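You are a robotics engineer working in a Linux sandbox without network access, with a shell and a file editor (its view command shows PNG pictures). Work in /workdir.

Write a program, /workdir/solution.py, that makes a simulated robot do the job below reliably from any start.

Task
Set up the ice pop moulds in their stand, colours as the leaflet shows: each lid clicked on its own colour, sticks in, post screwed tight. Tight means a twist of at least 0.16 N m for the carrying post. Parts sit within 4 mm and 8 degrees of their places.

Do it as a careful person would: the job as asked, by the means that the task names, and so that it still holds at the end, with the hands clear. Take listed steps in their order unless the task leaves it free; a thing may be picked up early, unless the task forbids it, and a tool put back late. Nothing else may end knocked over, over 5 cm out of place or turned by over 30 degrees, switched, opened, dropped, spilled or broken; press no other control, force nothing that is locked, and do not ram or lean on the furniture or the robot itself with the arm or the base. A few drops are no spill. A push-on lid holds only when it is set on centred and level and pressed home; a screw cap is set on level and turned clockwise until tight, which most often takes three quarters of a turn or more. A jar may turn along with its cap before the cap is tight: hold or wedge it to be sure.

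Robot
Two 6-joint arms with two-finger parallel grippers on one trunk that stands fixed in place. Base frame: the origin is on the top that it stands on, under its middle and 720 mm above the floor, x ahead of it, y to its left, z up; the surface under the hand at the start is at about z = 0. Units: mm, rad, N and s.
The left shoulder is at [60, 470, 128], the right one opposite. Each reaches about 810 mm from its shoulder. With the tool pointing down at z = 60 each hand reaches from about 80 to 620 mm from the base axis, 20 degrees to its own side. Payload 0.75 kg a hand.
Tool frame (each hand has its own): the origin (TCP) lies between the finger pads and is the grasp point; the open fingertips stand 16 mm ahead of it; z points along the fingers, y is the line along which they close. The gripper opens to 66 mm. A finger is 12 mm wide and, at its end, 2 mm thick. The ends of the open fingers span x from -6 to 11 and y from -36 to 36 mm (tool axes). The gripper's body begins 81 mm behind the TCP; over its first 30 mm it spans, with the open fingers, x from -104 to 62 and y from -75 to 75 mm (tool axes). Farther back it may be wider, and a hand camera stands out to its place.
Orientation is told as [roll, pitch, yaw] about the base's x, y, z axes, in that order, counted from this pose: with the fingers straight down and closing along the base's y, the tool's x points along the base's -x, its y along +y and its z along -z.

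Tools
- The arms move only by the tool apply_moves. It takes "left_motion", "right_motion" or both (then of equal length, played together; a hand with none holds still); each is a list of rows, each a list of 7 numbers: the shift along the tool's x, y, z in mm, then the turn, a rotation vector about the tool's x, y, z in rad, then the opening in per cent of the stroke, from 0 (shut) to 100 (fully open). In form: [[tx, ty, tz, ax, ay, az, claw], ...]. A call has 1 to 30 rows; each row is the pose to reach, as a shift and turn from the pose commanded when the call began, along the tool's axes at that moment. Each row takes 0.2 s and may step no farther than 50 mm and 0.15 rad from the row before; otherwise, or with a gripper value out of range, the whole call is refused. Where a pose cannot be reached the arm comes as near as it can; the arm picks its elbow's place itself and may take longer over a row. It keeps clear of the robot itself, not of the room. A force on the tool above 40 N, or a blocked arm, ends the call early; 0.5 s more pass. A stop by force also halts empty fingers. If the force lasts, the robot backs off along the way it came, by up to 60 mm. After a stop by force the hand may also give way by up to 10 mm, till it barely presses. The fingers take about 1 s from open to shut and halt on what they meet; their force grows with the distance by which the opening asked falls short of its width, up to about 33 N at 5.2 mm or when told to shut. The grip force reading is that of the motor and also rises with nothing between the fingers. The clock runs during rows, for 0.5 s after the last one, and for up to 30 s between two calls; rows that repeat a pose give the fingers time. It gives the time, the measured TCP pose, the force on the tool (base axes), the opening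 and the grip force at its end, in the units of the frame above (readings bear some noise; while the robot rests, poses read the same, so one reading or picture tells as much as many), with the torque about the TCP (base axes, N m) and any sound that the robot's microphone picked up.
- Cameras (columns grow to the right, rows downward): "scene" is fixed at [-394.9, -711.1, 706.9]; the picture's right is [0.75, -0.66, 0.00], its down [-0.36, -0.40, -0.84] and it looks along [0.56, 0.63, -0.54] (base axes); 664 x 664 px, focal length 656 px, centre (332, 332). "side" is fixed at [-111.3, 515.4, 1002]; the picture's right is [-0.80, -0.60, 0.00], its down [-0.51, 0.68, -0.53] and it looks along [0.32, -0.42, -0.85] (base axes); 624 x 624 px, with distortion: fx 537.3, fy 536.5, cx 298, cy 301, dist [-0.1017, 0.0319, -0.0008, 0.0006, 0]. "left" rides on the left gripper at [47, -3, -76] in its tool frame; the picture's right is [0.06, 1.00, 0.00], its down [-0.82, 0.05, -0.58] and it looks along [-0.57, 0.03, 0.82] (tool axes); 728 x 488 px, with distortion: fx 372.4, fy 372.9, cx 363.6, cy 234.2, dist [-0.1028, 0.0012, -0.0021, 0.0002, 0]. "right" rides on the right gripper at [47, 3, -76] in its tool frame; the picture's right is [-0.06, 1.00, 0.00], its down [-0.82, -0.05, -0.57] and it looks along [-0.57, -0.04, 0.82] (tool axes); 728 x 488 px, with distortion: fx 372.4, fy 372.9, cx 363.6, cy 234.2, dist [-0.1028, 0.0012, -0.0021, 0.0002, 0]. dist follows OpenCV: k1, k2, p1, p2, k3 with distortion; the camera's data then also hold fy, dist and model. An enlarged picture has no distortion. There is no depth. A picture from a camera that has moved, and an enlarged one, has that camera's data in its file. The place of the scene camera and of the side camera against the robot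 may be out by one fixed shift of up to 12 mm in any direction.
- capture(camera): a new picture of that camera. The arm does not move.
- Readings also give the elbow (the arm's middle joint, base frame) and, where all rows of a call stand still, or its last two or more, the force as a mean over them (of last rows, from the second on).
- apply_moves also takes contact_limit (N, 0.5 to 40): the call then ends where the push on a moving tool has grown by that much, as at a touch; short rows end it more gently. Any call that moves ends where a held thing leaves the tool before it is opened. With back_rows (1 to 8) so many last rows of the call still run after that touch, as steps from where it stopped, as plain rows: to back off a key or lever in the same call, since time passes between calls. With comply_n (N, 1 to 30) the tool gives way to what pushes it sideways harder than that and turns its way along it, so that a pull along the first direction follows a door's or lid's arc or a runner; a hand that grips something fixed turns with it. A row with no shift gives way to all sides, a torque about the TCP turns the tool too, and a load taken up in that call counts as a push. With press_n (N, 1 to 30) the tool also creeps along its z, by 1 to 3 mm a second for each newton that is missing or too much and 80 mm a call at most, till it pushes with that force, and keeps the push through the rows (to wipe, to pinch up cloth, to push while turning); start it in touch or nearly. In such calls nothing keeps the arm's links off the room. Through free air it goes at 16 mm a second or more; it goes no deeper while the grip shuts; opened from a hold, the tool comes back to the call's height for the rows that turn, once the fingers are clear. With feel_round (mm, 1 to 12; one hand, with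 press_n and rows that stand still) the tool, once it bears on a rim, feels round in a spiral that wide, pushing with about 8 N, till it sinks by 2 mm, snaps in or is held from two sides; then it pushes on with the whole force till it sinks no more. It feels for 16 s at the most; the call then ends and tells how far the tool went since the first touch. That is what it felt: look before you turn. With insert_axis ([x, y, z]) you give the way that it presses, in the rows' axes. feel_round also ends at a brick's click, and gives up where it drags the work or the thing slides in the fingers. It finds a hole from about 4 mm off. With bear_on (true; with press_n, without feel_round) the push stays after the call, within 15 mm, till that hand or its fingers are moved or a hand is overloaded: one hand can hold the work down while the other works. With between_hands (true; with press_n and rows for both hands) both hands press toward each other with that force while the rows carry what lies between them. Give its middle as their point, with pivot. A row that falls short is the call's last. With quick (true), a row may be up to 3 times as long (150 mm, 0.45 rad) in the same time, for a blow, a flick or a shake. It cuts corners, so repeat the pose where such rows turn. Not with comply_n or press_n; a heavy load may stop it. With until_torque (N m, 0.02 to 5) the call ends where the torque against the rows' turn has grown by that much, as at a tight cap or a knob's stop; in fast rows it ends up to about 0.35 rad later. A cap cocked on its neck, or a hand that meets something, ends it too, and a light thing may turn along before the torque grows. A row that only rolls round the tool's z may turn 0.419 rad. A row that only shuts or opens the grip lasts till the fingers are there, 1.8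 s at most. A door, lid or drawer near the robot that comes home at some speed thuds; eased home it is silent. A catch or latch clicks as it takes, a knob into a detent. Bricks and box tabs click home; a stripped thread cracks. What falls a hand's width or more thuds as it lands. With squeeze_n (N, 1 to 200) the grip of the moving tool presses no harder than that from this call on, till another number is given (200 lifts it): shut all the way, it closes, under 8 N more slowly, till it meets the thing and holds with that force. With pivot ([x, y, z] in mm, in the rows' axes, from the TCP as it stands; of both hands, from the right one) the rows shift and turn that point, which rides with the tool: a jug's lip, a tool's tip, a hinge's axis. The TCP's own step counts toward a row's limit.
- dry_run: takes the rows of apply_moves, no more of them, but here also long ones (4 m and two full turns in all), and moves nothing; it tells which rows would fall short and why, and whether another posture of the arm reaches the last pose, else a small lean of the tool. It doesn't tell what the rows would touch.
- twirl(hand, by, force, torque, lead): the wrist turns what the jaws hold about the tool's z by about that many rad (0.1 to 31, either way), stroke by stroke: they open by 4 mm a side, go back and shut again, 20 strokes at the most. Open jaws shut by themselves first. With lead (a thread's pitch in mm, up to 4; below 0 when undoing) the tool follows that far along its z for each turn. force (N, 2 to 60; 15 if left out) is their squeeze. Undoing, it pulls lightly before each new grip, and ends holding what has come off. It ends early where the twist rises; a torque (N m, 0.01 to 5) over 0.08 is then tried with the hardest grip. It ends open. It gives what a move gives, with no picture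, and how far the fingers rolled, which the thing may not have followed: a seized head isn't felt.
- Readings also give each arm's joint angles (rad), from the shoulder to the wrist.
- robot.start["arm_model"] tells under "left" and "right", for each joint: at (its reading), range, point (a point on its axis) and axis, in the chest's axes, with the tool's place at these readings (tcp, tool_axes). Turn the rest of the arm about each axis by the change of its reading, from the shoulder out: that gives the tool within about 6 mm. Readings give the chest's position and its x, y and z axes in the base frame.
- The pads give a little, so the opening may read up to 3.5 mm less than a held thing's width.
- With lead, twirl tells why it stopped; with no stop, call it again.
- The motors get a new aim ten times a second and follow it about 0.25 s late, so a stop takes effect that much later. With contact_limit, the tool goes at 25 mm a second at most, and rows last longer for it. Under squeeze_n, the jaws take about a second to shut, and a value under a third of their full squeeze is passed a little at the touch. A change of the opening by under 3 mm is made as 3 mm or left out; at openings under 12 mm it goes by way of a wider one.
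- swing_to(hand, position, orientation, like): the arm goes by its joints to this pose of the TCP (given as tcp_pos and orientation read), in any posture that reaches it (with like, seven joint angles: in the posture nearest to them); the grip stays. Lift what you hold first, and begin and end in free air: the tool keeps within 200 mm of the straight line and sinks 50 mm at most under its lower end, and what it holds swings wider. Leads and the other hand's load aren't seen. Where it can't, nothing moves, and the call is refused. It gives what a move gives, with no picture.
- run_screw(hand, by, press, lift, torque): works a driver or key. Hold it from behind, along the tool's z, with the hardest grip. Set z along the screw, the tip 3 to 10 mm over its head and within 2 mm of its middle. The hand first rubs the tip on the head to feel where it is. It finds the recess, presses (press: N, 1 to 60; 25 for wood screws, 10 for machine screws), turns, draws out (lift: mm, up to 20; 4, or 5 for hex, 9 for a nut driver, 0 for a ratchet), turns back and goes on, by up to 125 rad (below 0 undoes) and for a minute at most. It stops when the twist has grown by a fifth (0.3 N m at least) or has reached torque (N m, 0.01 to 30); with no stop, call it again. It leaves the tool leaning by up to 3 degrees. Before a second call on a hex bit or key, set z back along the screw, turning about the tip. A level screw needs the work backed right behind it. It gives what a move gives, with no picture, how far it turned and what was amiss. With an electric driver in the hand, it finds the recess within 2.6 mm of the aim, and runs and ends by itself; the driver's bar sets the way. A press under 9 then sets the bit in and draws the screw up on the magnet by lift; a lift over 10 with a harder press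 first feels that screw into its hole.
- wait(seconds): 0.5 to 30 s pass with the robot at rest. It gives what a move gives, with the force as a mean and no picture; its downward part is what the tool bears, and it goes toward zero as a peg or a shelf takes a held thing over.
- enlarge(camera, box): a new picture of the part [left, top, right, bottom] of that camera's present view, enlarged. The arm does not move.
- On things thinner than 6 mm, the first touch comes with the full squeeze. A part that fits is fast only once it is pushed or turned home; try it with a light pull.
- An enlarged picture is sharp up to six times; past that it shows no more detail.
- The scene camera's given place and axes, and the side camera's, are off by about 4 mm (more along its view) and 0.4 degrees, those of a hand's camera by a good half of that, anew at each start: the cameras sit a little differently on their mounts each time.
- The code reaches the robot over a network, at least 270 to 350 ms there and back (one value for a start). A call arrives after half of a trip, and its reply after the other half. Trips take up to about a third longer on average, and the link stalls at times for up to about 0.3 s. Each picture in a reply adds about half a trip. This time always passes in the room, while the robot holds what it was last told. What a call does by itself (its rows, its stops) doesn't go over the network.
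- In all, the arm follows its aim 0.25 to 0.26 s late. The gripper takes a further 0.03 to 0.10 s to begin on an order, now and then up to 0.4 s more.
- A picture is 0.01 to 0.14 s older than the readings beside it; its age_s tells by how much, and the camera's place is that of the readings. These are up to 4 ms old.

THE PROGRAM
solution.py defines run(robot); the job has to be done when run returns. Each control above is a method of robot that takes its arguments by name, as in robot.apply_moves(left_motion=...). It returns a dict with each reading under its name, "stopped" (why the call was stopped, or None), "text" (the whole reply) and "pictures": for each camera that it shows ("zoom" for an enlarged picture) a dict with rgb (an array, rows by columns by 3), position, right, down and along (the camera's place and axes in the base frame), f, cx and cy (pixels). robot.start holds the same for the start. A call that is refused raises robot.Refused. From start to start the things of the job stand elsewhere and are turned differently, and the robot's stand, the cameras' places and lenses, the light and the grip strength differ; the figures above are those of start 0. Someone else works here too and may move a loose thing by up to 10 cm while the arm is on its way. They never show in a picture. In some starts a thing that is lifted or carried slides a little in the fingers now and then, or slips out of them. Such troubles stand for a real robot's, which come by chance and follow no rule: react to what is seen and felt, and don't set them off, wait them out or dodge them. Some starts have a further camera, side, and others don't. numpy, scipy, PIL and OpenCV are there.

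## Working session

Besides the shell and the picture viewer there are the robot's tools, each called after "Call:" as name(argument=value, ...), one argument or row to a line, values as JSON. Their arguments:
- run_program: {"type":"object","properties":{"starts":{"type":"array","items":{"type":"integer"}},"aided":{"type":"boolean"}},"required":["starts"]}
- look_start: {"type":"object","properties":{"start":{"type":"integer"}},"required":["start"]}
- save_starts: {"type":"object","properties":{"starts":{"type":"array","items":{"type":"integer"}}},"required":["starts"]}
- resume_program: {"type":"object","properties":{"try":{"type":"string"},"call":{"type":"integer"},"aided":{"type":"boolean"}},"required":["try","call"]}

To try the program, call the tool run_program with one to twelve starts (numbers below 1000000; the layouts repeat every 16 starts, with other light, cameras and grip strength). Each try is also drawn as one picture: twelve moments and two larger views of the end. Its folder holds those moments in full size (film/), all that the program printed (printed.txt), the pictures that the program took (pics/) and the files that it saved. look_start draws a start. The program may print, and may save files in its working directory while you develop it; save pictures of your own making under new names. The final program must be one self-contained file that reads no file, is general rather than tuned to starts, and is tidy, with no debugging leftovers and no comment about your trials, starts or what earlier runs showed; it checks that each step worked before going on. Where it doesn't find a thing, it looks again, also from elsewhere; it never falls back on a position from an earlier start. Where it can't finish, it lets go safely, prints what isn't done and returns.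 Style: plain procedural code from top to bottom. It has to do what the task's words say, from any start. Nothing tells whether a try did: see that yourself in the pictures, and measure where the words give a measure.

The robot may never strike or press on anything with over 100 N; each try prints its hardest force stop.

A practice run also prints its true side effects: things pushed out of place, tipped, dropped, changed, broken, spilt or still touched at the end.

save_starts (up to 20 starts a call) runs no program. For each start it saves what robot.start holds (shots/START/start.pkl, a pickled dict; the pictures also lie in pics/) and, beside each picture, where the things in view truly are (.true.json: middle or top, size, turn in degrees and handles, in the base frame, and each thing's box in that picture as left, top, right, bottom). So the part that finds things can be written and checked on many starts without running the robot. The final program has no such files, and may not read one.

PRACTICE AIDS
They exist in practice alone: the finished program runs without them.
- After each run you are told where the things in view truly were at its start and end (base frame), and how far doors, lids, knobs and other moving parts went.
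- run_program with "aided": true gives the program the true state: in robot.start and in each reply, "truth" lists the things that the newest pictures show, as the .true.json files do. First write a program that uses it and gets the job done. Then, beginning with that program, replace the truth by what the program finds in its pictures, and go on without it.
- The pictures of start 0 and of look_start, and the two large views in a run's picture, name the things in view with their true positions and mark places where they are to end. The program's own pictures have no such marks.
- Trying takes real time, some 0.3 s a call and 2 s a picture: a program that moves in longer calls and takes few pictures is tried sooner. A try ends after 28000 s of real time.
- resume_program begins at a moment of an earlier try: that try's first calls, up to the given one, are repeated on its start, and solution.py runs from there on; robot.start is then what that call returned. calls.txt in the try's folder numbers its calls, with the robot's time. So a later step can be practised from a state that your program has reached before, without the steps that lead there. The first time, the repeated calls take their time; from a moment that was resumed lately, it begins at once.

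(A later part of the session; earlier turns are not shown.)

```bash
cd /workdir; cat src/a_geom.py src/b_arm.py src/c_shape.py src/d_models.py
```

```text
"""Ice pop set: screw the post on, then put in the moulds, the lids and the sticks.

Lengths are in mm, angles in rad, poses are 4 x 4 matrices in the base frame.
Each part is found by fitting its outline to the pictures. A grip is chosen that is
free of collisions at both ends; the hand's camera then guides the pick and the placing.
"""
import collections
import functools
import itertools

import cv2
import numpy as np
from numpy.linalg import inv, norm
from scipy.optimize import least_squares
from scipy.spatial import ConvexHull
from scipy.spatial.transform import Rotation

HANDS = ("left", "right")
COLOURS = ("red", "orange", "yellow", "green", "blue", "purple")
UP = np.array([0.0, 0.0, 1.0])


# ---------------------------------------------------------------- poses

def rot_x(a):
    c, s = np.cos(a), np.sin(a)
    return np.array([[1, 0, 0], [0, c, -s], [0, s, c]])


def rot_y(a):
    c, s = np.cos(a), np.sin(a)
    return np.array([[c, 0, s], [0, 1, 0], [-s, 0, c]])


def rot_z(a):
    c, s = np.cos(a), np.sin(a)
    return np.array([[c, -s, 0], [s, c, 0], [0, 0, 1]])


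def pose(R=None, p=(0, 0, 0)):
    T = np.eye(4)
    if R is not None:
        T[:3, :3] = R
    T[:3, 3] = p
    return T


def shift(x, y, z):
    return pose(None, (x, y, z))


def flat(x, y, yaw, z=0.0):
    return pose(rot_z(yaw), (x, y, z))


def twist(x):
    """The pose for a shift and a rotation vector."""
    return pose(cv2.Rodrigues(np.array(x[3:6], float))[0], x[:3])


def untwist(T):
    return np.r_[T[:3, 3], Rotation.from_matrix(T[:3, :3]).as_rotvec()]


def apply(T, P):
    return np.asarray(P) @ T[:3, :3].T + T[:3, 3]


def unit(v):
    return v / (norm(v, axis=-1, keepdims=True) + 1e-12)


def angle(a, b):
    return float(np.arccos(np.clip(unit(a) @ unit(b), -1, 1)))


def wrap(a):
    return (a + np.pi) % (2 * np.pi) - np.pi


def heading(T):
    return np.arctan2(T[1, 0], T[0, 0])


def level(T):
    return flat(*T[:2, 3], heading(T))


def blend(A, B, t):
    turn = untwist(inv(A) @ B)[3:]
    return pose(A[:3, :3] @ twist(np.r_[0, 0, 0, turn * t])[:3, :3], A[:3, 3] + (B[:3, 3] - A[:3, 3]) * t)


HALF_TURN = flat(0, 0, np.pi)
FINGERS_DOWN = np.diag([-1.0, 1.0, -1.0])


def tool_pose(x, y, z, yaw=0.0, pitch=0.0):
    return pose(rot_z(yaw) @ rot_y(pitch) @ FINGERS_DOWN, (x, y, z))


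# ---------------------------------------------------------------- the arms

SHOULDERS = dict(left=np.array([60.0, 470, 128]), right=np.array([60.0, -470, 128]))
UPPER_ARM, UPPER_BEND, FOREARM, HAND_LENGTH = np.hypot(300, 59.55), np.arctan2(59.55, 300), 300.0, 199.7
WRIST_TO_TOOL = np.array([[0.0, 0, 1], [0, 1, 0], [-1, 0, 0]])
LOWEST = np.array([-2.5, -1.6, 0.5, -2.8, 0.3, -2.85])
HIGHEST = np.array([2.5, 1.12, 2.85, 2.8, 2.05, 2.85])
STROKE = 66.0

arms = {}
sounds = []


class Failed(Exception):
    """A step did not work; the message says why."""


def attempt(step, robot, *more):
    """Take a step; it tells whether the step worked, and prints why not."""
    try:
        step(robot, *more)
        return True
    except (Failed, robot.Refused) as trouble:
        print(trouble)
        return False


def elbow_and_wrist(hand, q):
    out = np.array([np.cos(q[0]), np.sin(q[0]), 0])
    elbow = SHOULDERS[hand] + UPPER_ARM * (out * np.sin(q[1] + UPPER_BEND) + UP * np.cos(q[1] + UPPER_BEND))
    return elbow, elbow + FOREARM * (out * np.sin(q[1] + q[2]) + UP * np.cos(q[1] + q[2]))


def forward(hand, q):
    """The tool's pose at these six joint angles."""
    R = rot_z(q[0]) @ rot_y(q[1] + q[2] - np.pi / 2) @ rot_x(q[3]) @ rot_y(q[4]) @ rot_x(q[5]) @ WRIST_TO_TOOL
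    return pose(R, elbow_and_wrist(hand, q)[1] + HAND_LENGTH * R[:, 2])


def joints_for(hand, T):
    """The joint angles for tool poses, elbow up and wrist bent down; out of reach the arm is stretched."""
    w = T[..., :3, 3] - HAND_LENGTH * T[..., :3, 2] - SHOULDERS[hand]
    turn, rise = np.arctan2(w[..., 1], w[..., 0]), np.arctan2(w[..., 2], np.hypot(w[..., 0], w[..., 1]))
    d = np.clip(norm(w, axis=-1), 20, UPPER_ARM + FOREARM - 0.01)
    upper = np.pi / 2 - rise - np.arccos((UPPER_ARM ** 2 + d * d - FOREARM ** 2) / (2 * UPPER_ARM * d)) - UPPER_BEND
    fore = np.arccos((FOREARM ** 2 + d * d - UPPER_ARM ** 2) / (2 * FOREARM * d)) - rise
    c, s, flatness, drop = np.cos(turn), np.sin(turn), np.cos(fore), np.sin(fore)
    forearm = np.stack([c * flatness, s * flatness, -drop, -s, c, 0 * c, c * drop, s * drop, flatness], -1)
    M = forearm.reshape(w.shape + (3,)) @ T[..., :3, :3] @ WRIST_TO_TOOL.T
    return np.stack([turn, upper, fore + np.pi / 2 - upper, np.arctan2(M[..., 1, 0], -M[..., 2, 0]),
                     np.arccos(np.clip(M[..., 0, 0], -1, 1)), np.arctan2(M[..., 0, 1], M[..., 0, 2])], -1)


def leeway(hand, q):
    """How far the nearest joint is from the end of its range; below 0 the pose is not to be used."""
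    q = q - arms[hand]["offset"]
    return np.minimum(q - LOWEST, HIGHEST - q).min(-1)


def read_pose(reply, hand):
    return pose(Rotation.from_euler("xyz", reply[hand + "_orientation"]).as_matrix() @ FINGERS_DOWN,
                reply[hand + "_tcp_pos"])


def joints(hand):
    return arms[hand]["read"] + arms[hand]["offset"]


def tool(hand):
    """Where the tool truly is: the readings, put right by the calibration."""
    return forward(hand, joints(hand))


def note(reply):
    if reply.get("heard"):
        sounds.append(str(reply["heard"]))
    for hand in HANDS:
        arm = arms[hand]
        arm.update(read=joints_for(hand, read_pose(reply, hand)), width=reply[hand + "_width"],
                   force=np.array(reply[hand + "_ft_force"]))
        if arm["holds"]:
            move_thing(arm["holds"], tool(hand) @ arm["grip"])
    return reply


def set_up_arms(start):
    for hand in HANDS:
        mount = inv(read_pose(start, hand)) @ camera_pose(start["pictures"][hand])
        arms[hand] = dict(offset=np.zeros(6), mount=mount, aim=None, claw=STROKE,
                          trim=np.zeros((2, 6)), holds=None, grip=None, span=0.0)
    note(start)


def command(hand, read, way):
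    """The pose to command so that the joints, which sag and rub, come to these readings going that way."""
    r = norm((elbow_and_wrist(hand, read)[1] - SHOULDERS[hand])[:2])
    sag = np.array([0, 0.07 * r - 7.5, 5.5, 0, 0, 0]) / 1000
    friction = np.array([2.2, 0.026 * r + 7.0, 7.2, 3.0, 3.4, 2.8]) / 1000
    back, forth = arms[hand]["trim"]
    return forward(hand, read - sag + (forth + back) / 2 + way * (friction + (forth - back) / 2))


def take_aim(robot, hand):
    """Give the arm its present place as an absolute aim, since some calls leave the aim unknown."""
    arm = arms[hand]
    arm["aim"] = command(hand, arm["read"], 0)
    orientation = Rotation.from_matrix(arm["aim"][:3, :3] @ FINGERS_DOWN).as_euler("xyz")
    try:
        note(robot.swing_to(hand=hand, position=arm["aim"][:3, 3].tolist(), orientation=orientation.tolist()))
    except robot.Refused:
        arm["aim"] = forward(hand, arm["read"])


def send(robot, hand, aims, **options):
    """Play a list of commanded poses."""
    arm = arms[hand]
    claw = float(np.clip(100 * arm["claw"] / STROKE, 0, 100))
    for k in range(0, len(aims), 18):
        part = aims[k:k + 18]
        rows = [untwist(inv(arm["aim"]) @ T).tolist() + [claw] for T in part]
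        reply = note(robot.apply_moves(**{hand + "_motion": rows}, **options))
        arm["aim"] = part[-1]
        if reply["stopped"] or "press_n" in options or "short" in reply["text"]:
            take_aim(robot, hand)
            break
    if arm["holds"] and arm["width"] < 0.5 * arm["span"]:
        name, arm["holds"] = arm["holds"], None
        lose(name, True)
        raise Failed("the %s slipped out of the fingers" % name)
    return reply


def drive(robot, hand, path, step=36, learn=0.35):
    """Follow a path of true joint angles against sag and friction; that share of the error refines their estimates."""
    arm = arms[hand]
    q, way, aims = arm["read"], np.zeros(6), []
    for goal in path:
        goal = goal - arm["offset"]
        length = norm(forward(hand, q)[:3, 3] - forward(hand, goal)[:3, 3])
        count = int(max(length / step, abs(goal - q)[:3].max() * 450 / step, abs(goal - q).sum() / 0.15)) + 1
        way = np.where(abs(goal - q) > 0.0008, np.sign(goal - q), way)
        aims += [command(hand, at, way) for at in np.linspace(q, goal, count + 1)[1:]]
        q = goal
    reply = send(robot, hand, spaced(arm["aim"], aims + aims[-1:] * 2 + [command(hand, q, 0)]))
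    if norm(forward(hand, q)[:3, 3] - forward(hand, arm["read"])[:3, 3]) > 8:
        take_aim(robot, hand)
    elif not reply["stopped"]:
        error = np.clip(q - arm["read"], -0.012, 0.012)
        arm["trim"] = np.clip(arm["trim"] + learn * error * [way < 0, way > 0], -0.015, 0.015)
    return reply


def spaced(last, aims):
    """The same commanded poses, with more between them where a row would be too long."""
    out = []
    for T in aims:
        D = untwist(inv(last) @ T)
        count = int(max(norm(D[:3]) / 48, norm(D[3:]) / 0.14)) + 1
        out += [blend(last, T, (k + 1) / count) for k in range(count)]
        last = T
    return out


def line(hand, A, B):
    count = int(max(norm(A[:3, 3] - B[:3, 3]) / 15, norm(untwist(inv(A) @ B)[3:]) / 0.1)) + 1
    return [joints_for(hand, blend(A, B, (k + 1) / count)) for k in range(count)]


def glide(robot, hand, T, step=20, learn=0.35):
    """Move the tool in a straight line."""
    return drive(robot, hand, line(hand, tool(hand), T), step, learn)


def settle(robot, hand, T, point=(0, 0, 0), within=0.7):
    """Creep up on a pose until that point of the tool lies right, asking less each time; it gives the error that is left."""
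    for k in range(7):
        if norm((apply(tool(hand), point) - apply(T, point)) * [1, 1, 0.6]) < within + 0.25 * k:
            break
        if glide(robot, hand, T, learn=0.55)["stopped"]:
            break
    return apply(tool(hand), point) - apply(T, point)


def set_jaws(robot, hand, opening, squeeze=200):
    arms[hand]["claw"] = opening
    return send(robot, hand, [arms[hand]["aim"]] * (2 if opening == 0 else 1), squeeze_n=squeeze)


# ---------------------------------------------------------------- shapes

def ring(a, b, z, r=0.0, x=0.0, y=0.0, steps=4):
    """A level rectangle with half sides a and b and corner radius r."""
    points = []
    for k, (i, j) in enumerate(((1, 1), (-1, 1), (-1, -1), (1, -1))):
        for t in (k + np.linspace(0, 1, steps + 1 if r else 1)) * np.pi / 2:
            points.append((x + i * (a - r) + r * np.cos(t), y + j * (b - r) + r * np.sin(t), z))
    return np.array(points)


def circle(r, z, x=0.0, y=0.0, n=24):
    t = np.arange(n) * 2 * np.pi / n
    return np.c_[x + r * np.cos(t), y + r * np.sin(t), np.full(n, float(z))]


def box(x0, x1, y0, y1, z0, z1):
    return np.array(list(itertools.product((x0, x1), (y0, y1), (z0, z1))), float)


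def turned(*sections, x=0.0, y=0.0, n=16):
    """A round solid from its (radius, height) sections."""
    return np.vstack([circle(r, z, x, y, n) for r, z in sections])


def creases(points):
    """The planes of a convex solid, and its edges with the normals of their two faces."""
    hull = ConvexHull(points)
    normals = hull.equations[:, :3]
    edges = [(points[np.delete(corners, n)], (normals[i], normals[j]))
             for i, corners in enumerate(hull.simplices) for n, j in enumerate(hull.neighbors[i])
             if j > i and normals[i] @ normals[j] < 0.999999]
    return np.unique(hull.equations.round(4), axis=0), edges


def shape(solids, rims=(), bulk=None, plain=()):
    """A shape from convex solids (point sets) and the rims of the holes in their tops.

    A rim is (points, sharp); the far side of a rim that is not sharp is not looked for.
    The bulk is what can be bumped into, and the plain solids lack the thing's colour.
    """
    planes, edges = [], []
    for k, points in enumerate(solids):
        sides, lines = creases(points)
        planes.append(sides)
        edges += [(ends, faces, k, points.mean(0), False) for ends, faces in lines]
    for points, sharp in rims:
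        for a, b in zip(points, np.roll(points, -1, 0)):
            wall = unit(np.cross(UP, b - a))
            edges.append(((a, b), (UP, wall), -1, (a + b) / 2 - wall, sharp))
    form = dict(zip(("ends", "faces", "owner", "inner", "sharp"), map(np.array, zip(*edges))))
    hulls = [creases(points) for points in bulk or solids]
    skin = np.vstack([np.linspace(a, b, int(norm(a - b) / 6) + 2) for _, lines in hulls for (a, b), _ in lines])
    corners = np.vstack(bulk or solids)
    middle = (corners.min(0) + corners.max(0)) / 2
    form.update(planes=planes, painted=~np.isin(form["owner"], plain), bulk=[sides for sides, _ in hulls],
                skin=skin[np.unique((skin / 4).round(), axis=0, return_index=True)[1]], corners=corners,
                paint=np.vstack([points for k, points in enumerate(bulk or solids) if k not in plain]),
                box=(corners.min(0), corners.max(0)), middle=middle, radius=norm(corners - middle, axis=1).max())
    return form


def distance(form, T, P, most=30.0):
    """How far the nearest of the points P stays from a shape at the pose T, up to a limit."""
    P = apply(inv(T), P)
    P = P[((P > form["box"][0] - most) & (P < form["box"][1] + most)).all(1)]
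    return min([most] + [(P @ planes[:, :3].T + planes[:, 3]).max(1).min() for planes in form["bulk"] if len(P)])


def gap(form, T, other, U):
    A, B = apply(T, form["corners"]), apply(U, other["corners"])
    if (A.min(0) > B.max(0) + 30).any() or (B.min(0) > A.max(0) + 30).any():
        return 30.0
    return min(distance(form, T, apply(U, other["skin"])), distance(other, U, apply(T, form["skin"])))


def resting(form, *down):
    """The pose in which a shape lies on the face nearest to that direction, its middle over the origin."""
    normals = ConvexHull(form["corners"]).equations[:, :3]
    face = normals[(normals @ down).argmax()]
    axis = np.cross(face, -UP) if abs(face[2]) < 0.999 else np.array([1.0, 0, 0])
    R = Rotation.from_rotvec(unit(axis) * angle(face, -UP)).as_matrix()
    x, y, _ = R @ form["middle"]
    return pose(R, (-x, -y, -(form["corners"] @ R[2]).min()))


# ---------------------------------------------------------------- the things

def stick_solids(x=0.0, y=0.0, z=0.0):
    top = [(9.8 * np.cos(t), side, 98.2 + 9.8 * np.sin(t)) for t in np.linspace(0, np.pi, 9) for side in (-3.9, 3.9)]
    blade = [ring(2.9, 1.5, 0), ring(5.45, 1.5, 5), ring(5.45, 1.5, 65)]
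    return [np.vstack([ring(9.8, 3.9, 65), top]) + (x, y, z), np.vstack(blade) + (x, y, z)]


def tray_like(a, b, z, x, y, sharp):
    return [(ring(a, b, z, 0, i * x, j * y), sharp) for j in (-1, 1) for i in (1, 0, -1)]


PLATE, FLOOR, MOULD_SEAT, MOULD_TOP, LID_PLUG, STICK_BLADE = 59.0, 5.0, 8.0, 88.0, 7.0, 65.0
SLOTS = [shift(85 * i, 40 * j, MOULD_SEAT) for j in (-1, 1) for i in (1, 0, -1)]
STICK_SEATS = [shift(45 * i, 22 * j, 7) for i in (-1, 0, 1) for j in (-1, 1)]
LEAFLET_LEAN = pose(rot_y(np.radians(30)))
PANEL = apply(LEAFLET_LEAN, [(0, -126 + 43 * i, 65 - 21 * j) for j in (-1, 1) for i in (1, 0, -1)] + [(0, -126, 65)])

LID_CAP = np.vstack([ring(27.35, 15.35, LID_PLUG, 6.3), ring(27.25, 15.25, 17, 6.3)])
FLANGE = np.vstack([ring(27.6, 15.6, 84, 6.3), ring(27.5, 15.5, MOULD_TOP, 6.3)])
STUD = turned((3.9, PLATE), (3.9, PLATE + 11), (3, PLATE + 12), n=12)
BLOCK = box(-115, 75, -40, 40, 0, 41)
SHEET = apply(LEAFLET_LEAN, box(0, 0.5, -210, 210, 0, 300))
MOULD_BODY = np.vstack([ring(21, 8.4, 0, 3.3), ring(22, 9.4, 1, 4.3), ring(25, 13, 84, 4.3)])
LID_SEAT = shift(0, 0, MOULD_TOP - LID_PLUG)
STICK_SEAT = shift(0, 0, 17 - STICK_BLADE)
FORMS = dict(
    capped=shape([MOULD_BODY, np.vstack([FLANGE, apply(LID_SEAT, LID_CAP)])],
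                 [(apply(LID_SEAT, ring(7.4, 3.45, 17, 1, steps=2)), False)]),
    mould=shape([MOULD_BODY, FLANGE], [(ring(23, 11, MOULD_TOP, 1, steps=2), True)]),
    lid=shape([LID_CAP, np.vstack([ring(21, 9, 0), ring(22.5, 10.5, LID_PLUG)])], [(ring(7.4, 3.45, 17, 1, steps=2), False)]),
    stick=shape(stick_solids()),
    post=shape([turned((8, 0), (8, 98)), turned((8, 98), (15, 102), (15, 120.3), (12, 124))], plain=[0]),
    stand=shape([box(-135, 135, -70, 70, PLATE - 0.3, PLATE), box(-134.5, 134.5, -69, 69, FLOOR - 0.3, FLOOR), STUD]
                + [turned((4.8, FLOOR), (4.8, PLATE - 3), x=125 * i, y=60 * j, n=12) for i in (-1, 1) for j in (-1, 1)],
                tray_like(25.1, 13.3, PLATE, 85, 40, False), [box(-135, 135, -70, 70, 0, PLATE), STUD]),
    block=shape([BLOCK], [(circle(9, 41, -90, 0, 12), True)] + [(ring(6, 2.5, 41, 0, *T[:2, 3]), True) for T in STICK_SEATS]),
    tray=shape([box(-107, 107, -62, 62, 0, 23)], tray_like(23.4, 11.5, 23, 69.5, 35, True)),
    leaflet=shape([SHEET], bulk=[np.vstack([SHEET, [(192, -210, 0), (192, 210, 0)]])]),
    robot=shape([turned((58, 0), (58, 50), (36, 110), n=12), np.vstack([circle(26, 100, n=8), circle(26, 580, -150, n=8)])]
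                + [turned((110, 0), (110, 90), x=66, y=y) for y in (-470, 470)]
                + [turned((72, 0), (72, 170), x=60, y=y, n=8) for y in (-470, 470)]))
RESTS = {kind: [resting(FORMS[kind], *down) for down in ways] for kind, ways in dict(
    mould=((0, 0, -1), (0, 1, -0.08), (1, 0, -0.07), (0, 0, 1)), lid=((0, 0, -1), (0, 1, 0), (0, 0, 1)),
    post=((1, 0, -0.07), (0, 0, 1)), stick=((0, 1, 0),)).items()}
FULL_BLOCK = shape([BLOCK] + [s for T in STICK_SEATS for s in stick_solids(*T[:3, 3])], [(circle(9, 41, -90, 0, 12), True)])


def finger(opening, side, sections):
    """A finger from its sections: (z, least x, most x, inner face, outer face)."""
    return np.array([(x, side * (opening / 2 + y), z) for z, x0, x1, y0, y1 in sections for x in (x0, x1) for y in (y0, y1)])


FINGER_TIP = ((16, -1, 9, -0.07, 1.75), (-50, -25, 22, 6.65, 30.9))
FINGER = ((16, -2, 10, 0, 2), (-31, -18.5, 19, 4.7, 23.5), (-51, -26, 27, 6.7, 27.5), (-73, -28, 29, 8, 27.5))
HAND_BODY = [box(-21, 19, -76, 76, -110, -73), box(-41, 30, -76, 76, -110, -86), box(18, 62, -13, 13, -110, -72),
             box(-118, -38, -24, 24, -140, -91), turned((40, -110), (40, -235), n=8)]


@functools.lru_cache(None)
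def finger_shape(opening):
    return shape([finger(opening, side, FINGER) for side in (-1, 1)])


@functools.lru_cache(None)
def hand_shape(opening):
    return shape([finger(opening, side, FINGER) for side in (-1, 1)] + HAND_BODY)


STICKS = ["stick %d" % (k + 1) for k in range(6)]

things = {}
lost = {}
done = set()


def add_thing(name, kind, T, colour=None, host=None):
    """Enter a thing; T is its seat in the frame of its host, if it has one."""
    things[name] = dict(kind=kind, form=FORMS[kind], T=things[host]["T"] @ T if host else T, colour=colour, host=host, seat=T)


def move_thing(name, T):
    """Give a thing a new pose; what sits in it goes along."""
    change = T @ inv(things[name]["T"])
    things[name]["T"] = T
    for other, thing in things.items():
        if thing["host"] == name:
            move_thing(other, change @ thing["T"])


def lose(name, fallen):
    """Note that a part is no longer where it was, and whether it fell."""
    lost[name] = dict(things.pop(name), fallen=fallen, searches=0)
    done.discard(name)


def guests(name):
    return [other for other, thing in things.items() if thing["host"] == name]


def rides_on(name, host):
    return name is not None and (name == host or rides_on(things[name]["host"], host))
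```

```bash
cd /workdir; cat src/e_see.py src/f_find.py
```

```text
# ---------------------------------------------------------------- pictures

HUES = dict(red=(-1, 15, 0.40), orange=(27, 14, 0.40), yellow=(52, 13, 0.30),
            green=(122, 42, 0.24), blue=(212, 26, 0.24), purple=(274, 28, 0.24))

fixed_cameras = {}
open_views = {}
maps = {}
view_numbers = itertools.count()


def remembered(make):
    """Keep the latest maps that a function makes from views."""
    def recall(view, *more):
        key = (make, view["number"], more)
        maps[key] = maps.pop(key) if key in maps else make(view, *more)
        if len(maps) > 50:
            del maps[next(iter(maps))]
        return maps[key]
    return recall


def camera_pose(picture):
    U, _, V = np.linalg.svd(np.c_[picture["right"], picture["down"], picture["along"]])
    return pose(U @ V, picture["position"])


def make_view(picture, camera):
    """A picture, made ready for fitting; for a hand's camera with the arm's readings."""
    view = dict(camera=camera, number=next(view_numbers), T=camera_pose(picture), rgb=picture["rgb"],
                size=np.array(picture["rgb"].shape[1::-1]),
                f=np.array([picture["f"], picture.get("fy", picture["f"])]), c=np.array([picture["cx"], picture["cy"]]),
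                dist=np.array(picture.get("dist", np.zeros(5)), float))
    if camera in HANDS:
        view.update(read=arms[camera]["read"], width=arms[camera]["width"])
    return correct_view(view)


def correct_view(view):
    """Put the view's camera where the calibration says that it is."""
    camera = view["camera"]
    if camera in HANDS:
        view["tool"] = forward(camera, view["read"] + arms[camera]["offset"])
        view["T"] = view["tool"] @ arms[camera]["mount"]
    else:
        view["T"] = fixed_cameras.setdefault(camera, view["T"])
    return view


def look(robot, camera):
    return make_view(robot.capture(camera=camera)["pictures"][camera], camera)


def look_closely(robot, hand, P):
    """An enlarged picture of the points P from a hand's camera."""
    view = dict(open_views[hand], T=tool(hand) @ arms[hand]["mount"])
    u, size = pixels(view, P), view["size"]
    half = np.clip((np.ptp(u, axis=0) / size).max() / 2 + 0.03, 0.2, 0.5) * size
    middle = np.clip((u.max(0) + u.min(0)) / 2, half, size - half)
    box = np.r_[middle - half, middle + half].round().astype(int).tolist()
    return make_view(robot.enlarge(camera=hand, box=box)["pictures"]["zoom"], hand)


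def project(view, P):
    """Pixels of points that are given in the camera's frame."""
    z = np.maximum(P[..., 2], 1.0)
    x, y = P[..., 0] / z, P[..., 1] / z
    k1, k2, p1, p2, k3 = view["dist"].tolist()
    r2 = np.minimum(x * x + y * y, 2.5)
    k = 1 + r2 * (k1 + r2 * (k2 + r2 * k3))
    u = x * k + 2 * p1 * x * y + p2 * (r2 + 2 * x * x)
    v = y * k + 2 * p2 * x * y + p1 * (r2 + 2 * y * y)
    (fx, fy), (cx, cy) = view["f"].tolist(), view["c"].tolist()
    return np.stack([u * fx + cx, v * fy + cy], -1)


def pixels(view, P):
    return project(view, apply(inv(view["T"]), P))


def in_picture(view, P, border=4):
    P = apply(inv(view["T"]), P)
    u = project(view, P)
    return (P[..., 2] > 15) & (u > border).all(-1) & (u < view["size"] - 1 - border).all(-1)


def rays(view, u):
    K = np.array([[view["f"][0], 0, view["c"][0]], [0, view["f"][1], view["c"][1]], [0, 0, 1]])
    xy = cv2.undistortPoints(np.array(u, float).reshape(-1, 1, 2), K, view["dist"])[:, 0]
    return unit(np.c_[xy, np.ones(len(xy))]) @ view["T"][:3, :3].T


def at_height(view, u, z):
    d = rays(view, u)
    return view["T"][:3, 3] + d * ((z - view["T"][2, 3]) / np.minimum(d[:, 2], -0.02))[:, None]


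def lookup(image, u):
    u = np.ascontiguousarray(u, np.float32)
    return cv2.remap(image, u, None, cv2.INTER_LINEAR, borderMode=cv2.BORDER_CONSTANT)


def smooth(view):
    return cv2.GaussianBlur(view["rgb"].astype(np.float32), (0, 0), 0.8)


@remembered
def lab_map(view):
    return cv2.transform(smooth(view), np.array([[1 / 3, 1 / 3, 1 / 3], [1, -1, 0], [0.5, 0.5, -1]]))


@remembered
def warmth_map(view):
    """How much redder than green each pixel is, whether lit or shaded."""
    lab = lab_map(view)
    return cv2.blur(lab[..., 1] / (lab[..., 0] + 25), (3, 3))


def standing_out(image):
    """By how much each pixel's value exceeds those round it."""
    return image - cv2.medianBlur(np.clip(image, 0, 255).astype(np.uint8), 91)


@remembered
def hsv_map(view):
    return cv2.split(cv2.cvtColor(smooth(view), cv2.COLOR_RGB2HSV))


@remembered
def colour_map(view, colour, ease=0.0):
    """How well each pixel has that colour, from 0 to 1; with ease, paler pixels count too."""
    h, s, v = hsv_map(view)
    if colour == "dark":
        m = np.clip((0.64 - v / np.percentile(v[::4, ::4], 88)) / 0.12, 0, 1) * np.clip((32 - s * v) / 10, 0, 1)
    elif colour == "pale":
        cooler, brighter = -standing_out(500 * warmth_map(view) + 60) / 20, standing_out(lab_map(view)[..., 0]) / 25
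        m = np.clip(cooler + brighter - 0.4, 0, 1) * np.clip(brighter + 1.2, 0, 1) * np.clip((0.3 - s) / 0.08, 0, 1)
    else:
        hue, width, least = HUES[colour]
        off = abs((h - hue + 180) % 360 - 180) - 25 * ease
        m = np.clip((width - off) / 4 + 0.5, 0, 1) * np.clip((s - least + ease) / 0.12, 0, 1) * np.clip((s * v - 10) / 10, 0, 1)
    return m.astype(np.float32)


def clear_map(view):
    """1 where the robot does not hide the table."""
    if "clear" not in view:
        if view["camera"] in HANDS:
            mask = np.zeros(view["size"][::-1], np.uint8)
            skin = finger_shape(round(view["width"]))["skin"]
            for side in (-1, 1):
                u = pixels(view, apply(view["tool"], skin[(skin[:, 1] * side > 0) & (skin[:, 2] > -60)]))
                cv2.fillConvexPoly(mask, cv2.convexHull(u.astype(np.int32)), 1)
        else:
            mask = cv2.morphologyEx((colour_map(view, "dark") > 0.5).astype(np.uint8), cv2.MORPH_OPEN, np.ones((21, 21)))
        view["clear"] = 1 - cv2.dilate(mask, np.ones((9, 9)))
    return view["clear"]


def at_points(view, image, P):
    """The values of a view's map at the points P."""
    return lookup(image, pixels(view, P).reshape(-1, P.shape[-2], 2)).reshape(P.shape[:-1])


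def visible(view, P):
    return in_picture(view, P) * at_points(view, clear_map(view), P).astype(float)


def edge_tensor(lab):
    """How the edges run at each pixel, as a normalised structure tensor."""
    lab = cv2.GaussianBlur(lab, (0, 0), 1.0)
    gx, gy = cv2.Sobel(lab, cv2.CV_32F, 1, 0) / 8, cv2.Sobel(lab, cv2.CV_32F, 0, 1) / 8
    A = np.dstack([(gx * gx).sum(2), (gx * gy).sum(2), (gy * gy).sum(2)])
    return A / (A[..., :1] + A[..., 2:] + 7)


@remembered
def edge_map(view, blur):
    return cv2.GaussianBlur(edge_map(view, 0), (0, 0), blur) if blur else edge_tensor(lab_map(view))


def edge_strength(A, n):
    """The share of an edge that runs across the normal n, less that of other edges."""
    return A[..., 0] * (n[..., 0] ** 2 - 0.4) + 2 * A[..., 1] * n[..., 0] * n[..., 1] + A[..., 2] * (n[..., 1] ** 2 - 0.4)


def behind(planes, eye, P, margin):
    """Which of the points P a convex solid, grown by the margin, hides from the eye."""
    start = planes[:, :3] @ eye + planes[:, 3] - margin
    slope = (P - eye) @ planes[:, :3].T
    t = -start / np.where(abs(slope) < 1e-9, 1e-9, slope)
    enter = np.where(slope < 0, t, 0).max(1)
    leave = np.where(slope >= 0, t, 1).min(1)
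    return enter < np.minimum(leave, 1)


def hidden(eye, P, screens):
    """Which points are hidden by any of the screens, each (shape, pose, margin)."""
    out = np.zeros(len(P), bool)
    way = P - eye
    length = norm(way, axis=1)
    for form, T, margin in screens:
        to_middle = apply(T, form["middle"]) - eye
        along = np.clip(way @ to_middle / length, 0, length)
        near = ~out & (norm(way * (along / length)[:, None] - to_middle, axis=1) < form["radius"] + margin)
        if near.any():
            back = inv(T)
            for planes in form["bulk"]:
                out[near] |= behind(planes, apply(back, eye), apply(back, P[near]), margin)
    return out


def outline(view, form, T, screens=(), most=260, share=1.0):
    """The visible edge points of a shape at the pose T, in the shape's own frame."""
    C = inv(view["T"]) @ T
    eye = inv(C)[:3, 3]
    ends, owner = form["ends"], form["owner"]
    facing = np.einsum("ijk,ik->ij", form["faces"], unit(eye - ends.mean(1)))
    rim = (facing[:, 0] > 0.15) & (form["sharp"] | (facing[:, 1] < 0.1))
    index = np.flatnonzero(np.where(owner < 0, rim, facing[:, 0] * facing[:, 1] <= 0))
    u = project(view, apply(C, ends[index]))
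    lengths = np.minimum(norm(u[:, 1] - u[:, 0], axis=1), 900)
    step = max(3.0, share * lengths.sum() / most)
    reach = np.cumsum(lengths)
    at = np.arange(step / 2, reach[-1], step)
    k = np.searchsorted(reach, at)
    t = ((reach[k] - at) / lengths[k])[:, None]
    index = index[k]
    X = ends[index, 0] * (1 - t) + ends[index, 1] * t
    across = unit(np.cross(ends[index, 1] - ends[index, 0], X - eye))
    across *= np.sign(((X - form["inner"][index]) * across).sum(1))[:, None]
    keep = (in_picture if view["camera"] in HANDS else visible)(view, apply(T, X)) > 0.5
    solo = owner[index] >= 0
    for k, planes in enumerate(form["planes"]):
        other = owner[index] != k
        keep &= ~(other & behind(planes, eye, X + 0.3 * across, -0.1))
        solo &= ~(other & behind(planes, eye, X + 1.0 * across + unit(X - eye) * 400, 0))
    if keep.any():
        keep[keep] = ~hidden(view["T"][:3, 3], apply(T, X[keep]), screens)
    if share == 1 and step > 4 and keep.mean() < 0.4:
        return outline(view, form, T, screens, most, keep.mean() + 0.02)
    return dict(X=X[keep], along=unit(np.cross(X - eye, across))[keep], solo=solo[keep],
                painted=form["painted"][index[keep]], scale=view["f"][0] / norm(X - eye, axis=1)[keep], whole=len(X))


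def edge_pixels(view, C, edge):
    """Pixels and outward normals of edge points; C holds one or more poses in the camera's frame."""
    X = np.stack([edge["X"], edge["X"] + 0.2 * edge["along"]]).astype(np.float32)
    C = C.astype(np.float32)
    u, ahead = (project(view, P @ np.swapaxes(C[..., :3, :3], -1, -2) + C[..., None, :3, 3]) for P in X)
    du, dv = np.moveaxis(ahead - u, -1, 0)
    return u, np.stack([dv, -du], -1) / (np.hypot(du, dv) + 1e-6)[..., None]


def match_edges(view, C, edge, colour, reach):
    """For each edge point the likeliest edge in the picture, within reach pixels across it."""
    u, n = edge_pixels(view, C, edge)
    s = np.arange(-reach - 1.5, reach + 1.6, 0.5)
    grid = u[:, None] + s[None, :, None] * n[:, None]
    t = n[:, None, ::-1] * [1, -1]
    profile = sum(lookup(lab_map(view), grid + k * t) for k in (-2, -1, 0, 1, 2)) / 5
    g = norm(profile[:, 4:] - profile[:, :-4], axis=2)
    s, grid = s[2:-2], grid[:, 2:-2]
    score = np.sqrt(np.minimum(g, 60)) * np.exp(-0.5 * (s / (reach + 0.5)) ** 2)
    score *= (g >= np.roll(g, 1, 1)) & (g >= np.roll(g, -1, 1)) & (g > 4)
    score *= (grid > 3).all(-1) & (grid < view["size"] - 4).all(-1)
    score[:, [0, -1]] = 0
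    if colour:
        score *= (lookup(colour_map(view, colour, 0.17), grid - 2.5 * n[:, None]) > 0.4) | ~edge["painted"][:, None]
    if colour in HUES:
        score *= 1 - 0.8 * edge["solo"][:, None] * lookup(colour_map(view, colour), grid + 2.5 * n[:, None])
    best = score.argmax(1).clip(1, len(s) - 2)
    rows = np.arange(len(u))
    a, b, c = g[rows, best - 1], g[rows, best], g[rows, best + 1]
    offset = s[best] + np.clip(0.25 * (a - c) / np.minimum(a - 2 * b + c, -1e-6), -0.3, 0.3)
    weight = np.minimum(b / 14, 1) * (score[rows, best] > 0)
    return u + offset[:, None] * n, n, weight


def twists(x):
    T = np.tile(np.eye(4), (len(x), 1, 1))
    T[:, :3, :3] = Rotation.from_rotvec(x[:, 3:]).as_matrix()
    T[:, :3, 3] = x[:, :3]
    return T


def outline_score(view, edge, u, n, colour, blur):
    """For each set of pixels u, how much of an outline lies on edges and has the colour just inside."""
    score = edge_strength(lookup(edge_map(view, round(blur)), u), n).sum(1) * (1 + blur / 3)
    if colour:
        M = colour_map(view, colour)
        step = (1.5 + 1.5 * blur) * n
        score += (lookup(M, u - step) - lookup(M, u + step) * edge["solo"]) @ edge["painted"] * 0.6
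    if colour == "dark":
        W = warmth_map(view)
        contrast = lookup(W, u + 3 * n) - lookup(W, u - 5 * edge["scale"][:, None] * n)
        score += np.clip(contrast / 0.06, -1, 1) @ ~edge["painted"] * 0.6
    return score


def search(views, form, colour, T, pivot, sigma, screens, start):
    """The twist about the pivot, within a few sigma, whose outline lies best on the pictures' edges."""
    rng = np.random.default_rng(0)
    rest = inv(pivot) @ T
    pool, spread = start[None], 1.2
    for stage in range(4):
        x = pool[rng.integers(len(pool), size=700)] + rng.normal(size=(700, 6)) * sigma * spread
        x[:len(pool)] = pool
        poses = pivot @ twists(x) @ rest
        score, count = np.zeros(len(x)), 0
        for view, around in zip(views, screens):
            edge = outline(view, form, poses[0], around, 110)
            if len(edge["X"]) < 4:
                continue
            u, n = edge_pixels(view, inv(view["T"]) @ poses, edge)
            blur = np.clip(np.median(norm(u - u[0], axis=2)) * 0.16, 1, 6) if stage == 0 else max(1, 3 - stage)
            score += outline_score(view, edge, u, n, colour, blur)
            count += len(edge["X"])
        score = score / max(count, 1) - (0.002 * (x / sigma) ** 2 + 0.0004 * (x / sigma) ** 4).sum(1)
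        pool = x[np.argsort(-score)[:(14, 8, 4, 1)[stage]]]
        spread *= 0.42
    return pool[0]


def fit(views, form, colour, T, pivot, sigma, screens, coarse=True, reaches=(6, 4, 3, 2, 2)):
    """Fit a shape's pose to the views, from the guess T.

    The pose may differ from the guess by a twist about the pivot with deviations sigma.
    It gives the pose, the share of the visible outline that was found, and how sure each part of the twist is.
    """
    sigma = np.array(sigma, float)
    rest = inv(pivot) @ T
    x = search(views, form, colour, T, pivot, sigma, screens, np.zeros(6)) if coarse else np.zeros(6)
    nudges = np.r_[np.zeros((1, 6)), np.diag([0.05] * 3 + [0.0005] * 3)]
    result = dict(T=T, quality=0.0, count=0, seen=0.0, info=np.zeros((6, 6)), x=x)
    for reach in reaches:
        found, whole = [], 0
        for view, around in zip(views, screens):
            now = pivot @ twist(x) @ rest
            edge = outline(view, form, now, around)
            whole += edge["whole"]
            if len(edge["X"]) >= 4:
                found.append((view, edge["X"]) + match_edges(view, inv(view["T"]) @ now, edge, colour, reach))
        if not found:
            return result
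        weight = np.concatenate([f[4] for f in found])
        for _ in range(3):
            poses = pivot @ twists(x + nudges) @ rest
            gaps = []
            for view, X, target, n, _ in found:
                C = inv(view["T"]) @ poses
                gaps.append(((project(view, X @ np.swapaxes(C[:, :3, :3], 1, 2) + C[:, None, :3, 3]) - target) * n).sum(2))
            gaps = np.hstack(gaps)
            J = (gaps[1:] - gaps[0]).T / nudges[1:].sum(1)
            w = weight / (1 + (gaps[0] / (0.35 * reach)) ** 2) * min(1, 40 / len(weight)) / 0.6 ** 2
            info = (J * w[:, None]).T @ J
            x = x - np.linalg.solve(info + np.diag(sigma ** -2), J.T @ (w * gaps[0]) + x / sigma ** 2)
        good = (weight > 0) & (abs(gaps[0]) < 1.3)
        result = dict(T=pivot @ twist(x) @ rest, quality=float(good.mean()), count=int(good.sum()),
                      seen=len(good) / whole, info=info, x=x)
    return result


# ---------------------------------------------------------------- finding things

CELL = 3.0
TABLE = np.stack(np.meshgrid(np.arange(-60, 700, CELL), np.arange(-630, 630, CELL), [0.0]), -1)[:, :, 0]


def screens_for(view, but=()):
    """What may hide things in a view: the fingers and the other known things."""
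    screens = [(t["form"], t["T"], 2.0) for name, t in things.items() if name not in but]
    if view["camera"] in HANDS:
        screens.append((finger_shape(round(view["width"])), view["tool"], 1.0))
    return screens


def middle_of(name):
    return apply(things[name]["T"], things[name]["form"]["middle"])


def overhead_edges(views, z):
    """The views' edges, laid onto the level plane at height z and averaged."""
    total, weight = 0, 0.7
    for view in views:
        P = TABLE + (0, 0, z)
        near = norm(P - view["T"][:3, 3], axis=2) < (600 if view["camera"] in HANDS else 2000)
        seen = cv2.erode((visible(view, P) * near).astype(np.float32), np.ones((5, 5)))[..., None]
        total = total + edge_tensor(lookup(lab_map(view), pixels(view, P))) * seen
        weight = weight + seen
    return cv2.GaussianBlur(total / weight, (0, 0), 1.0)


def flat_candidates(views, form, z, count):
    """The poses on the table at which the edges of a shape's top, at height z, fit the views best."""
    A = overhead_edges(views, z)
    ends = form["ends"][(abs(form["ends"][:, :, 2] - z) < 0.1).all(1)]
    X = np.vstack([np.linspace(a, b, int(norm(a - b) / CELL) + 1) for a, b in ends])
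    N = np.vstack([np.tile(unit(np.cross(UP, b - a)), (int(norm(a - b) / CELL) + 1, 1)) for a, b in ends])
    half = int(norm(X[:, :2], axis=1).max() / CELL) + 2
    best, best_yaw = np.full(A.shape[:2], -1.0), np.zeros(A.shape[:2])
    for yaw in np.radians(np.arange(0, 360, 3)):
        at = (X @ rot_z(yaw).T / CELL + half).round().astype(int)
        score = 0
        for k in range(3):
            kernel = np.zeros((2 * half + 1,) * 2, np.float32)
            np.add.at(kernel, (at[:, 1], at[:, 0]), edge_strength(np.eye(3)[k], N @ rot_z(yaw).T) / len(X))
            score = score + cv2.filter2D(A[..., k], -1, kernel, borderType=cv2.BORDER_CONSTANT)
        best_yaw = np.where(score > best, yaw, best_yaw)
        best = np.maximum(score, best)
    found = []
    for _ in range(count):
        i, j = np.unravel_index(best.argmax(), best.shape)
        found.append(flat(*TABLE[i, j, :2], best_yaw[i, j]))
        best[max(i - 5, 0):i + 6, max(j - 5, 0):j + 6] = -1
    return found


def fit_alone(view, name, form, T, sigma, colour=None, coarse=True):
    """Fit a thing in one view; sigma is (sideways, up, tilt, turn), about its middle."""
    side, up, tilt, turn = sigma
    return fit([view], form, colour, T, shift(*apply(T, form["middle"])), (side, side, up, tilt, tilt, turn),
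               [screens_for(view, [name])], coarse)


def find_flat(views, name, form, z):
    """Find a grey thing with a flat top anywhere on the table; it gives the best fit."""
    fits = []
    for T in flat_candidates(views, form, z, 3):
        P = apply(T, form["corners"])
        for view in sorted(views, key=lambda v: -visible(v, P).sum() / norm(v["T"][:3, 3] - T[:3, 3]) ** 0.5)[:3]:
            fits.append(fit_alone(view, name, form, T, (5, 1, 0.005, 0.03)))
    return max(fits, key=lambda f: f["quality"] * f["seen"] ** 0.5)




def weight_in(view, P, but=()):
    """How much a view tells about the points P: nothing where they are hidden, little from afar."""
    eye = view["T"][:3, 3]
    weight = visible(view, P) * np.clip(330 / norm(P - eye, axis=-1), 0, 1) ** 2
    if weight.any():
        weight *= ~hidden(eye, P.reshape(-1, 3), screens_for(view, but)).reshape(weight.shape)
    return weight


def colours_at(views, P, colours, but=()):
    """How much of each colour the views show at the points P."""
    total, weight = np.zeros((len(colours),) + P.shape[:-1]), 0.15
    for view in views:
        w = weight_in(view, P, but)
        if w.any():
            total += [w * at_points(view, colour_map(view, colour), P) for colour in colours]
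            weight = weight + w
    return total / weight


def best_views(views, name, T, form, count):
    P = apply(T, form["skin"][::len(form["skin"]) // 30 + 1])
    return sorted(views, key=lambda view: -weight_in(view, P, [name]).sum())[:count]


def find_leaflet(views):
    """Find the leaflet by its plan of the stand; it gives the pose, the colours in the slots' order and how sure they are."""
    spot, steps = np.array([500.0, 0, 0]), np.array([8, 8, 0.17])
    for counts in ((16, 55, 3), (4, 4, 5)):
        grid = spot + steps * np.array(list(itertools.product(*[range(-n, n + 1) for n in counts])))
        cells = PANEL - PANEL[6] * (1, 1, 0)
        P = np.einsum("nij,kj->nki", Rotation.from_euler("z", grid[:, 2]).as_matrix(), cells) + grid[:, None] * (1, 1, 0)
        seen = colours_at(views, P, COLOURS + ("dark",), things)
        best = (seen[:6, :, :6].max(2).sum(0) + seen[6, :, 6]).argmax()
        spot, steps = grid[best], steps / 4
    T = flat(*spot) @ shift(*PANEL[6] * (-1, -1, 0))
    near = best_views(views, "leaflet", T, FORMS["leaflet"], 5)
    T = fit(near, FORMS["leaflet"], None, T, flat(*spot), (4, 4, 0.5, 0.002, 0.002, 0.05), [screens_for(v) for v in near])["T"]
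    seen = seen[:6, best, :6]
    order = max(itertools.permutations(range(6)), key=lambda order: seen[order, range(6)].sum())
    return T, [COLOURS[k] for k in order], seen[order, range(6)].min()


def patches(view, colour, ease=0.0):
    """The convex outlines of the patches of a colour."""
    mask = (colour_map(view, colour, ease) > 0.5).astype(np.uint8)
    for step in (cv2.MORPH_OPEN, cv2.MORPH_CLOSE):
        mask = cv2.morphologyEx(mask, step, np.ones((3, 3)))
    contours = cv2.findContours(mask * clear_map(view), cv2.RETR_EXTERNAL, cv2.CHAIN_APPROX_SIMPLE)[0]
    return [cv2.convexHull(c).astype(np.float32) for c in contours if cv2.contourArea(c) > 40]


def vivid_and_pale_patches(view, colour):
    """The patches of a colour, and those that grow by much when glare is allowed for."""
    vivid = patches(view, colour)
    return vivid + [pale for pale in patches(view, colour, 0.1) if not any(
        cv2.intersectConvexConvex(pale, patch)[0] > 0.75 * cv2.contourArea(pale) for patch in vivid)]


def centroid(polygon):
    m = cv2.moments(polygon)
    return np.array([m["m10"], m["m01"]]) / max(m["m00"], 1e-6)


def supports(view, u, height, but):
    """The levels on which a thing might rest whose middle, that high over its foot, is seen at the pixel u."""
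    levels = np.arange(110.0, 0, -1)
    feet = at_height(view, np.tile(u, (len(levels), 1)), levels + height) - (0, 0, height + 0.5)
    inside = np.zeros(len(levels), bool)
    for name, thing in things.items():
        if name not in but and thing["kind"] not in ("robot", "leaflet"):
            P = apply(inv(thing["T"]), feet)
            for planes in thing["form"]["bulk"]:
                inside |= (P @ planes[:, :3].T + planes[:, 3]).max(1) < 0
    return [0.0] + list(levels[inside][:1])


def guesses(view, name, kind, colour, fallen):
    """Resting poses of a thing whose coloured part would look like a patch in the view, each with its likeness."""
    form, out = FORMS[kind], []
    rests = RESTS[kind][:1] if kind == "lid" and not fallen else RESTS[kind]
    for patch, rest in itertools.product(vivid_and_pale_patches(view, colour), rests):
        paint = apply(rest, form["paint"])
        middle = (paint.min(0) + paint.max(0)) / 2
        area, u = cv2.contourArea(patch), centroid(patch)
        for floor in supports(view, u, middle[2], [name]) if fallen else [0.0]:
            spot = at_height(view, u, floor + middle[2])[0]
            if not (-90 < spot[0] < WALL and abs(spot[1]) < 680):
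                continue
            found = []
            for yaw in np.radians(np.arange(0, 180 if abs(rest[2, 2]) > 0.999 else 360, 12)):
                T = pose(rot_z(yaw), spot) @ shift(*-middle)
                hull = cv2.convexHull(pixels(view, apply(T, paint)).astype(np.float32))
                size = cv2.contourArea(hull)
                if not 0.4 < area / size < 2.5:
                    break
                off = u - centroid(hull)
                common = cv2.intersectConvexConvex(hull + off.astype(np.float32), patch)[0]
                found.append((min(common / (area + size - common), 1), shift(*at_height(view, u + off, spot[2])[0] - spot) @ T @ rest))
            out += sorted(found, key=lambda f: -f[0])[:1]
    return [(likeness, T) for likeness, T in out if likeness > 0.55]


def agreement(views, name, kind, colour, T):
    """How well the views bear out a thing at the pose T: about 1 if it is there."""
    score, count = 0, 8
    for view in views:
        edge = outline(view, FORMS[kind], T, screens_for(view, [name]), 80)
        if len(edge["X"]) >= 4:
            u, n = edge_pixels(view, (inv(view["T"]) @ T)[None], edge)
            score += outline_score(view, edge, u, n, colour, 1.5)[0]
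            count += len(edge["X"])
    return score / count


def head_guesses(views, name, kind, colour, fallen):
    """Poses of a lying post or stick with its thick end where the views agree on its colour."""
    rest = RESTS[kind][0]
    head = apply(rest, (0, 0, dict(post=111, stick=86)[kind]))
    peaks = []
    for floor in (0, 23, 41, PLATE) if fallen else (0,):
        P = TABLE[::2, ::2] + (0, 0, floor + head[2])
        share = cv2.GaussianBlur(colours_at(views, P, [colour], [name])[0], (0, 0), 1.2)
        share -= 0.7 * cv2.blur(share, (13, 13))
        top = (share == cv2.dilate(share, np.ones((7, 7)))) & (share > 0.2)
        peaks += zip(share[top] - 0.002 * floor, P[top])
    out = []
    for _, spot in sorted(peaks, key=lambda peak: -peak[0])[:5]:
        near = sorted(views, key=lambda view: -weight_in(view, spot + circle(40, 0), [name]).sum())[:3]
        poses = [pose(rot_z(yaw), spot) @ shift(*-head) @ rest for yaw in np.radians(np.arange(0, 360, 6))]
        out.append(max(poses, key=lambda T: agreement(near, name, kind, colour, T)))
    return out


def painted_guesses(views, name, kind, colour, fallen):
    """The likeliest few poses of a coloured part."""
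    found = [guess for view in views for guess in guesses(view, name, kind, colour, fallen)]
    if not found:
        return []
    paint = FORMS[kind]["paint"]
    core = 0.3 * paint.mean(0) + 0.7 * paint[::len(paint) // 12]
    filled = colours_at(views, np.array([apply(T, core) for _, T in found]), [colour], [name])[0].mean(1)
    out = []
    for k in np.argsort(-filled * [likeness ** 2 for likeness, _ in found])[:12]:
        T = found[k][1]
        if filled[k] > 0.35 and all(norm(T[:3, 3] - U[:3, 3]) > 8 or angle(T[:3, 2], U[:3, 2]) > 0.3 for U in out):
            out.append(T)
    return out[:4]


def could_rest(name, kind, T):
    """Whether a part could lie so: not in the table or the robot, and flat unless it leans on something."""
    form = FORMS[kind]
    lowest = apply(T, form["corners"])[:, 2].min()
    if lowest < -6 or gap(form, T, FORMS["robot"], np.eye(4)) < -14:
        return False
    if lowest < 8 and min(angle(T[2, :3], rest[2, :3]) for rest in RESTS[kind]) < 0.12 or kind == "post" and lowest < 8:
        return True
    return min(gap(form, T, t["form"], t["T"]) for other, t in things.items() if other != name) < 4


def find_loose(views, name, kind, colour, fallen=False):
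    """Find a loose part; it gives the pose and how well the views agree with it."""
    form, best = FORMS[kind], (None, 0.0)
    for T in (painted_guesses if colour in HUES else head_guesses)(views, name, kind, colour, fallen):
        near = best_views(views, name, T, form, 4)
        fits = [fit_alone(near[0], name, form, T, (3, 1, 0.01, 0.15), colour),
                fit(near[:3], form, colour, T, shift(*apply(T, form["middle"])), (6, 6, 8, 0.25, 0.25, 0.25),
                    [screens_for(view, [name]) for view in near])]
        for found, trust in zip(fits, (1.0, 0.85 if colour in HUES else 0.7)):
            if could_rest(name, kind, found["T"]):
                best = max(best, (found["T"], trust * agreement(near, name, kind, colour, found["T"])), key=lambda b: b[1])
        if best[1] > 1.05 and not fallen:
            break
    return best
```

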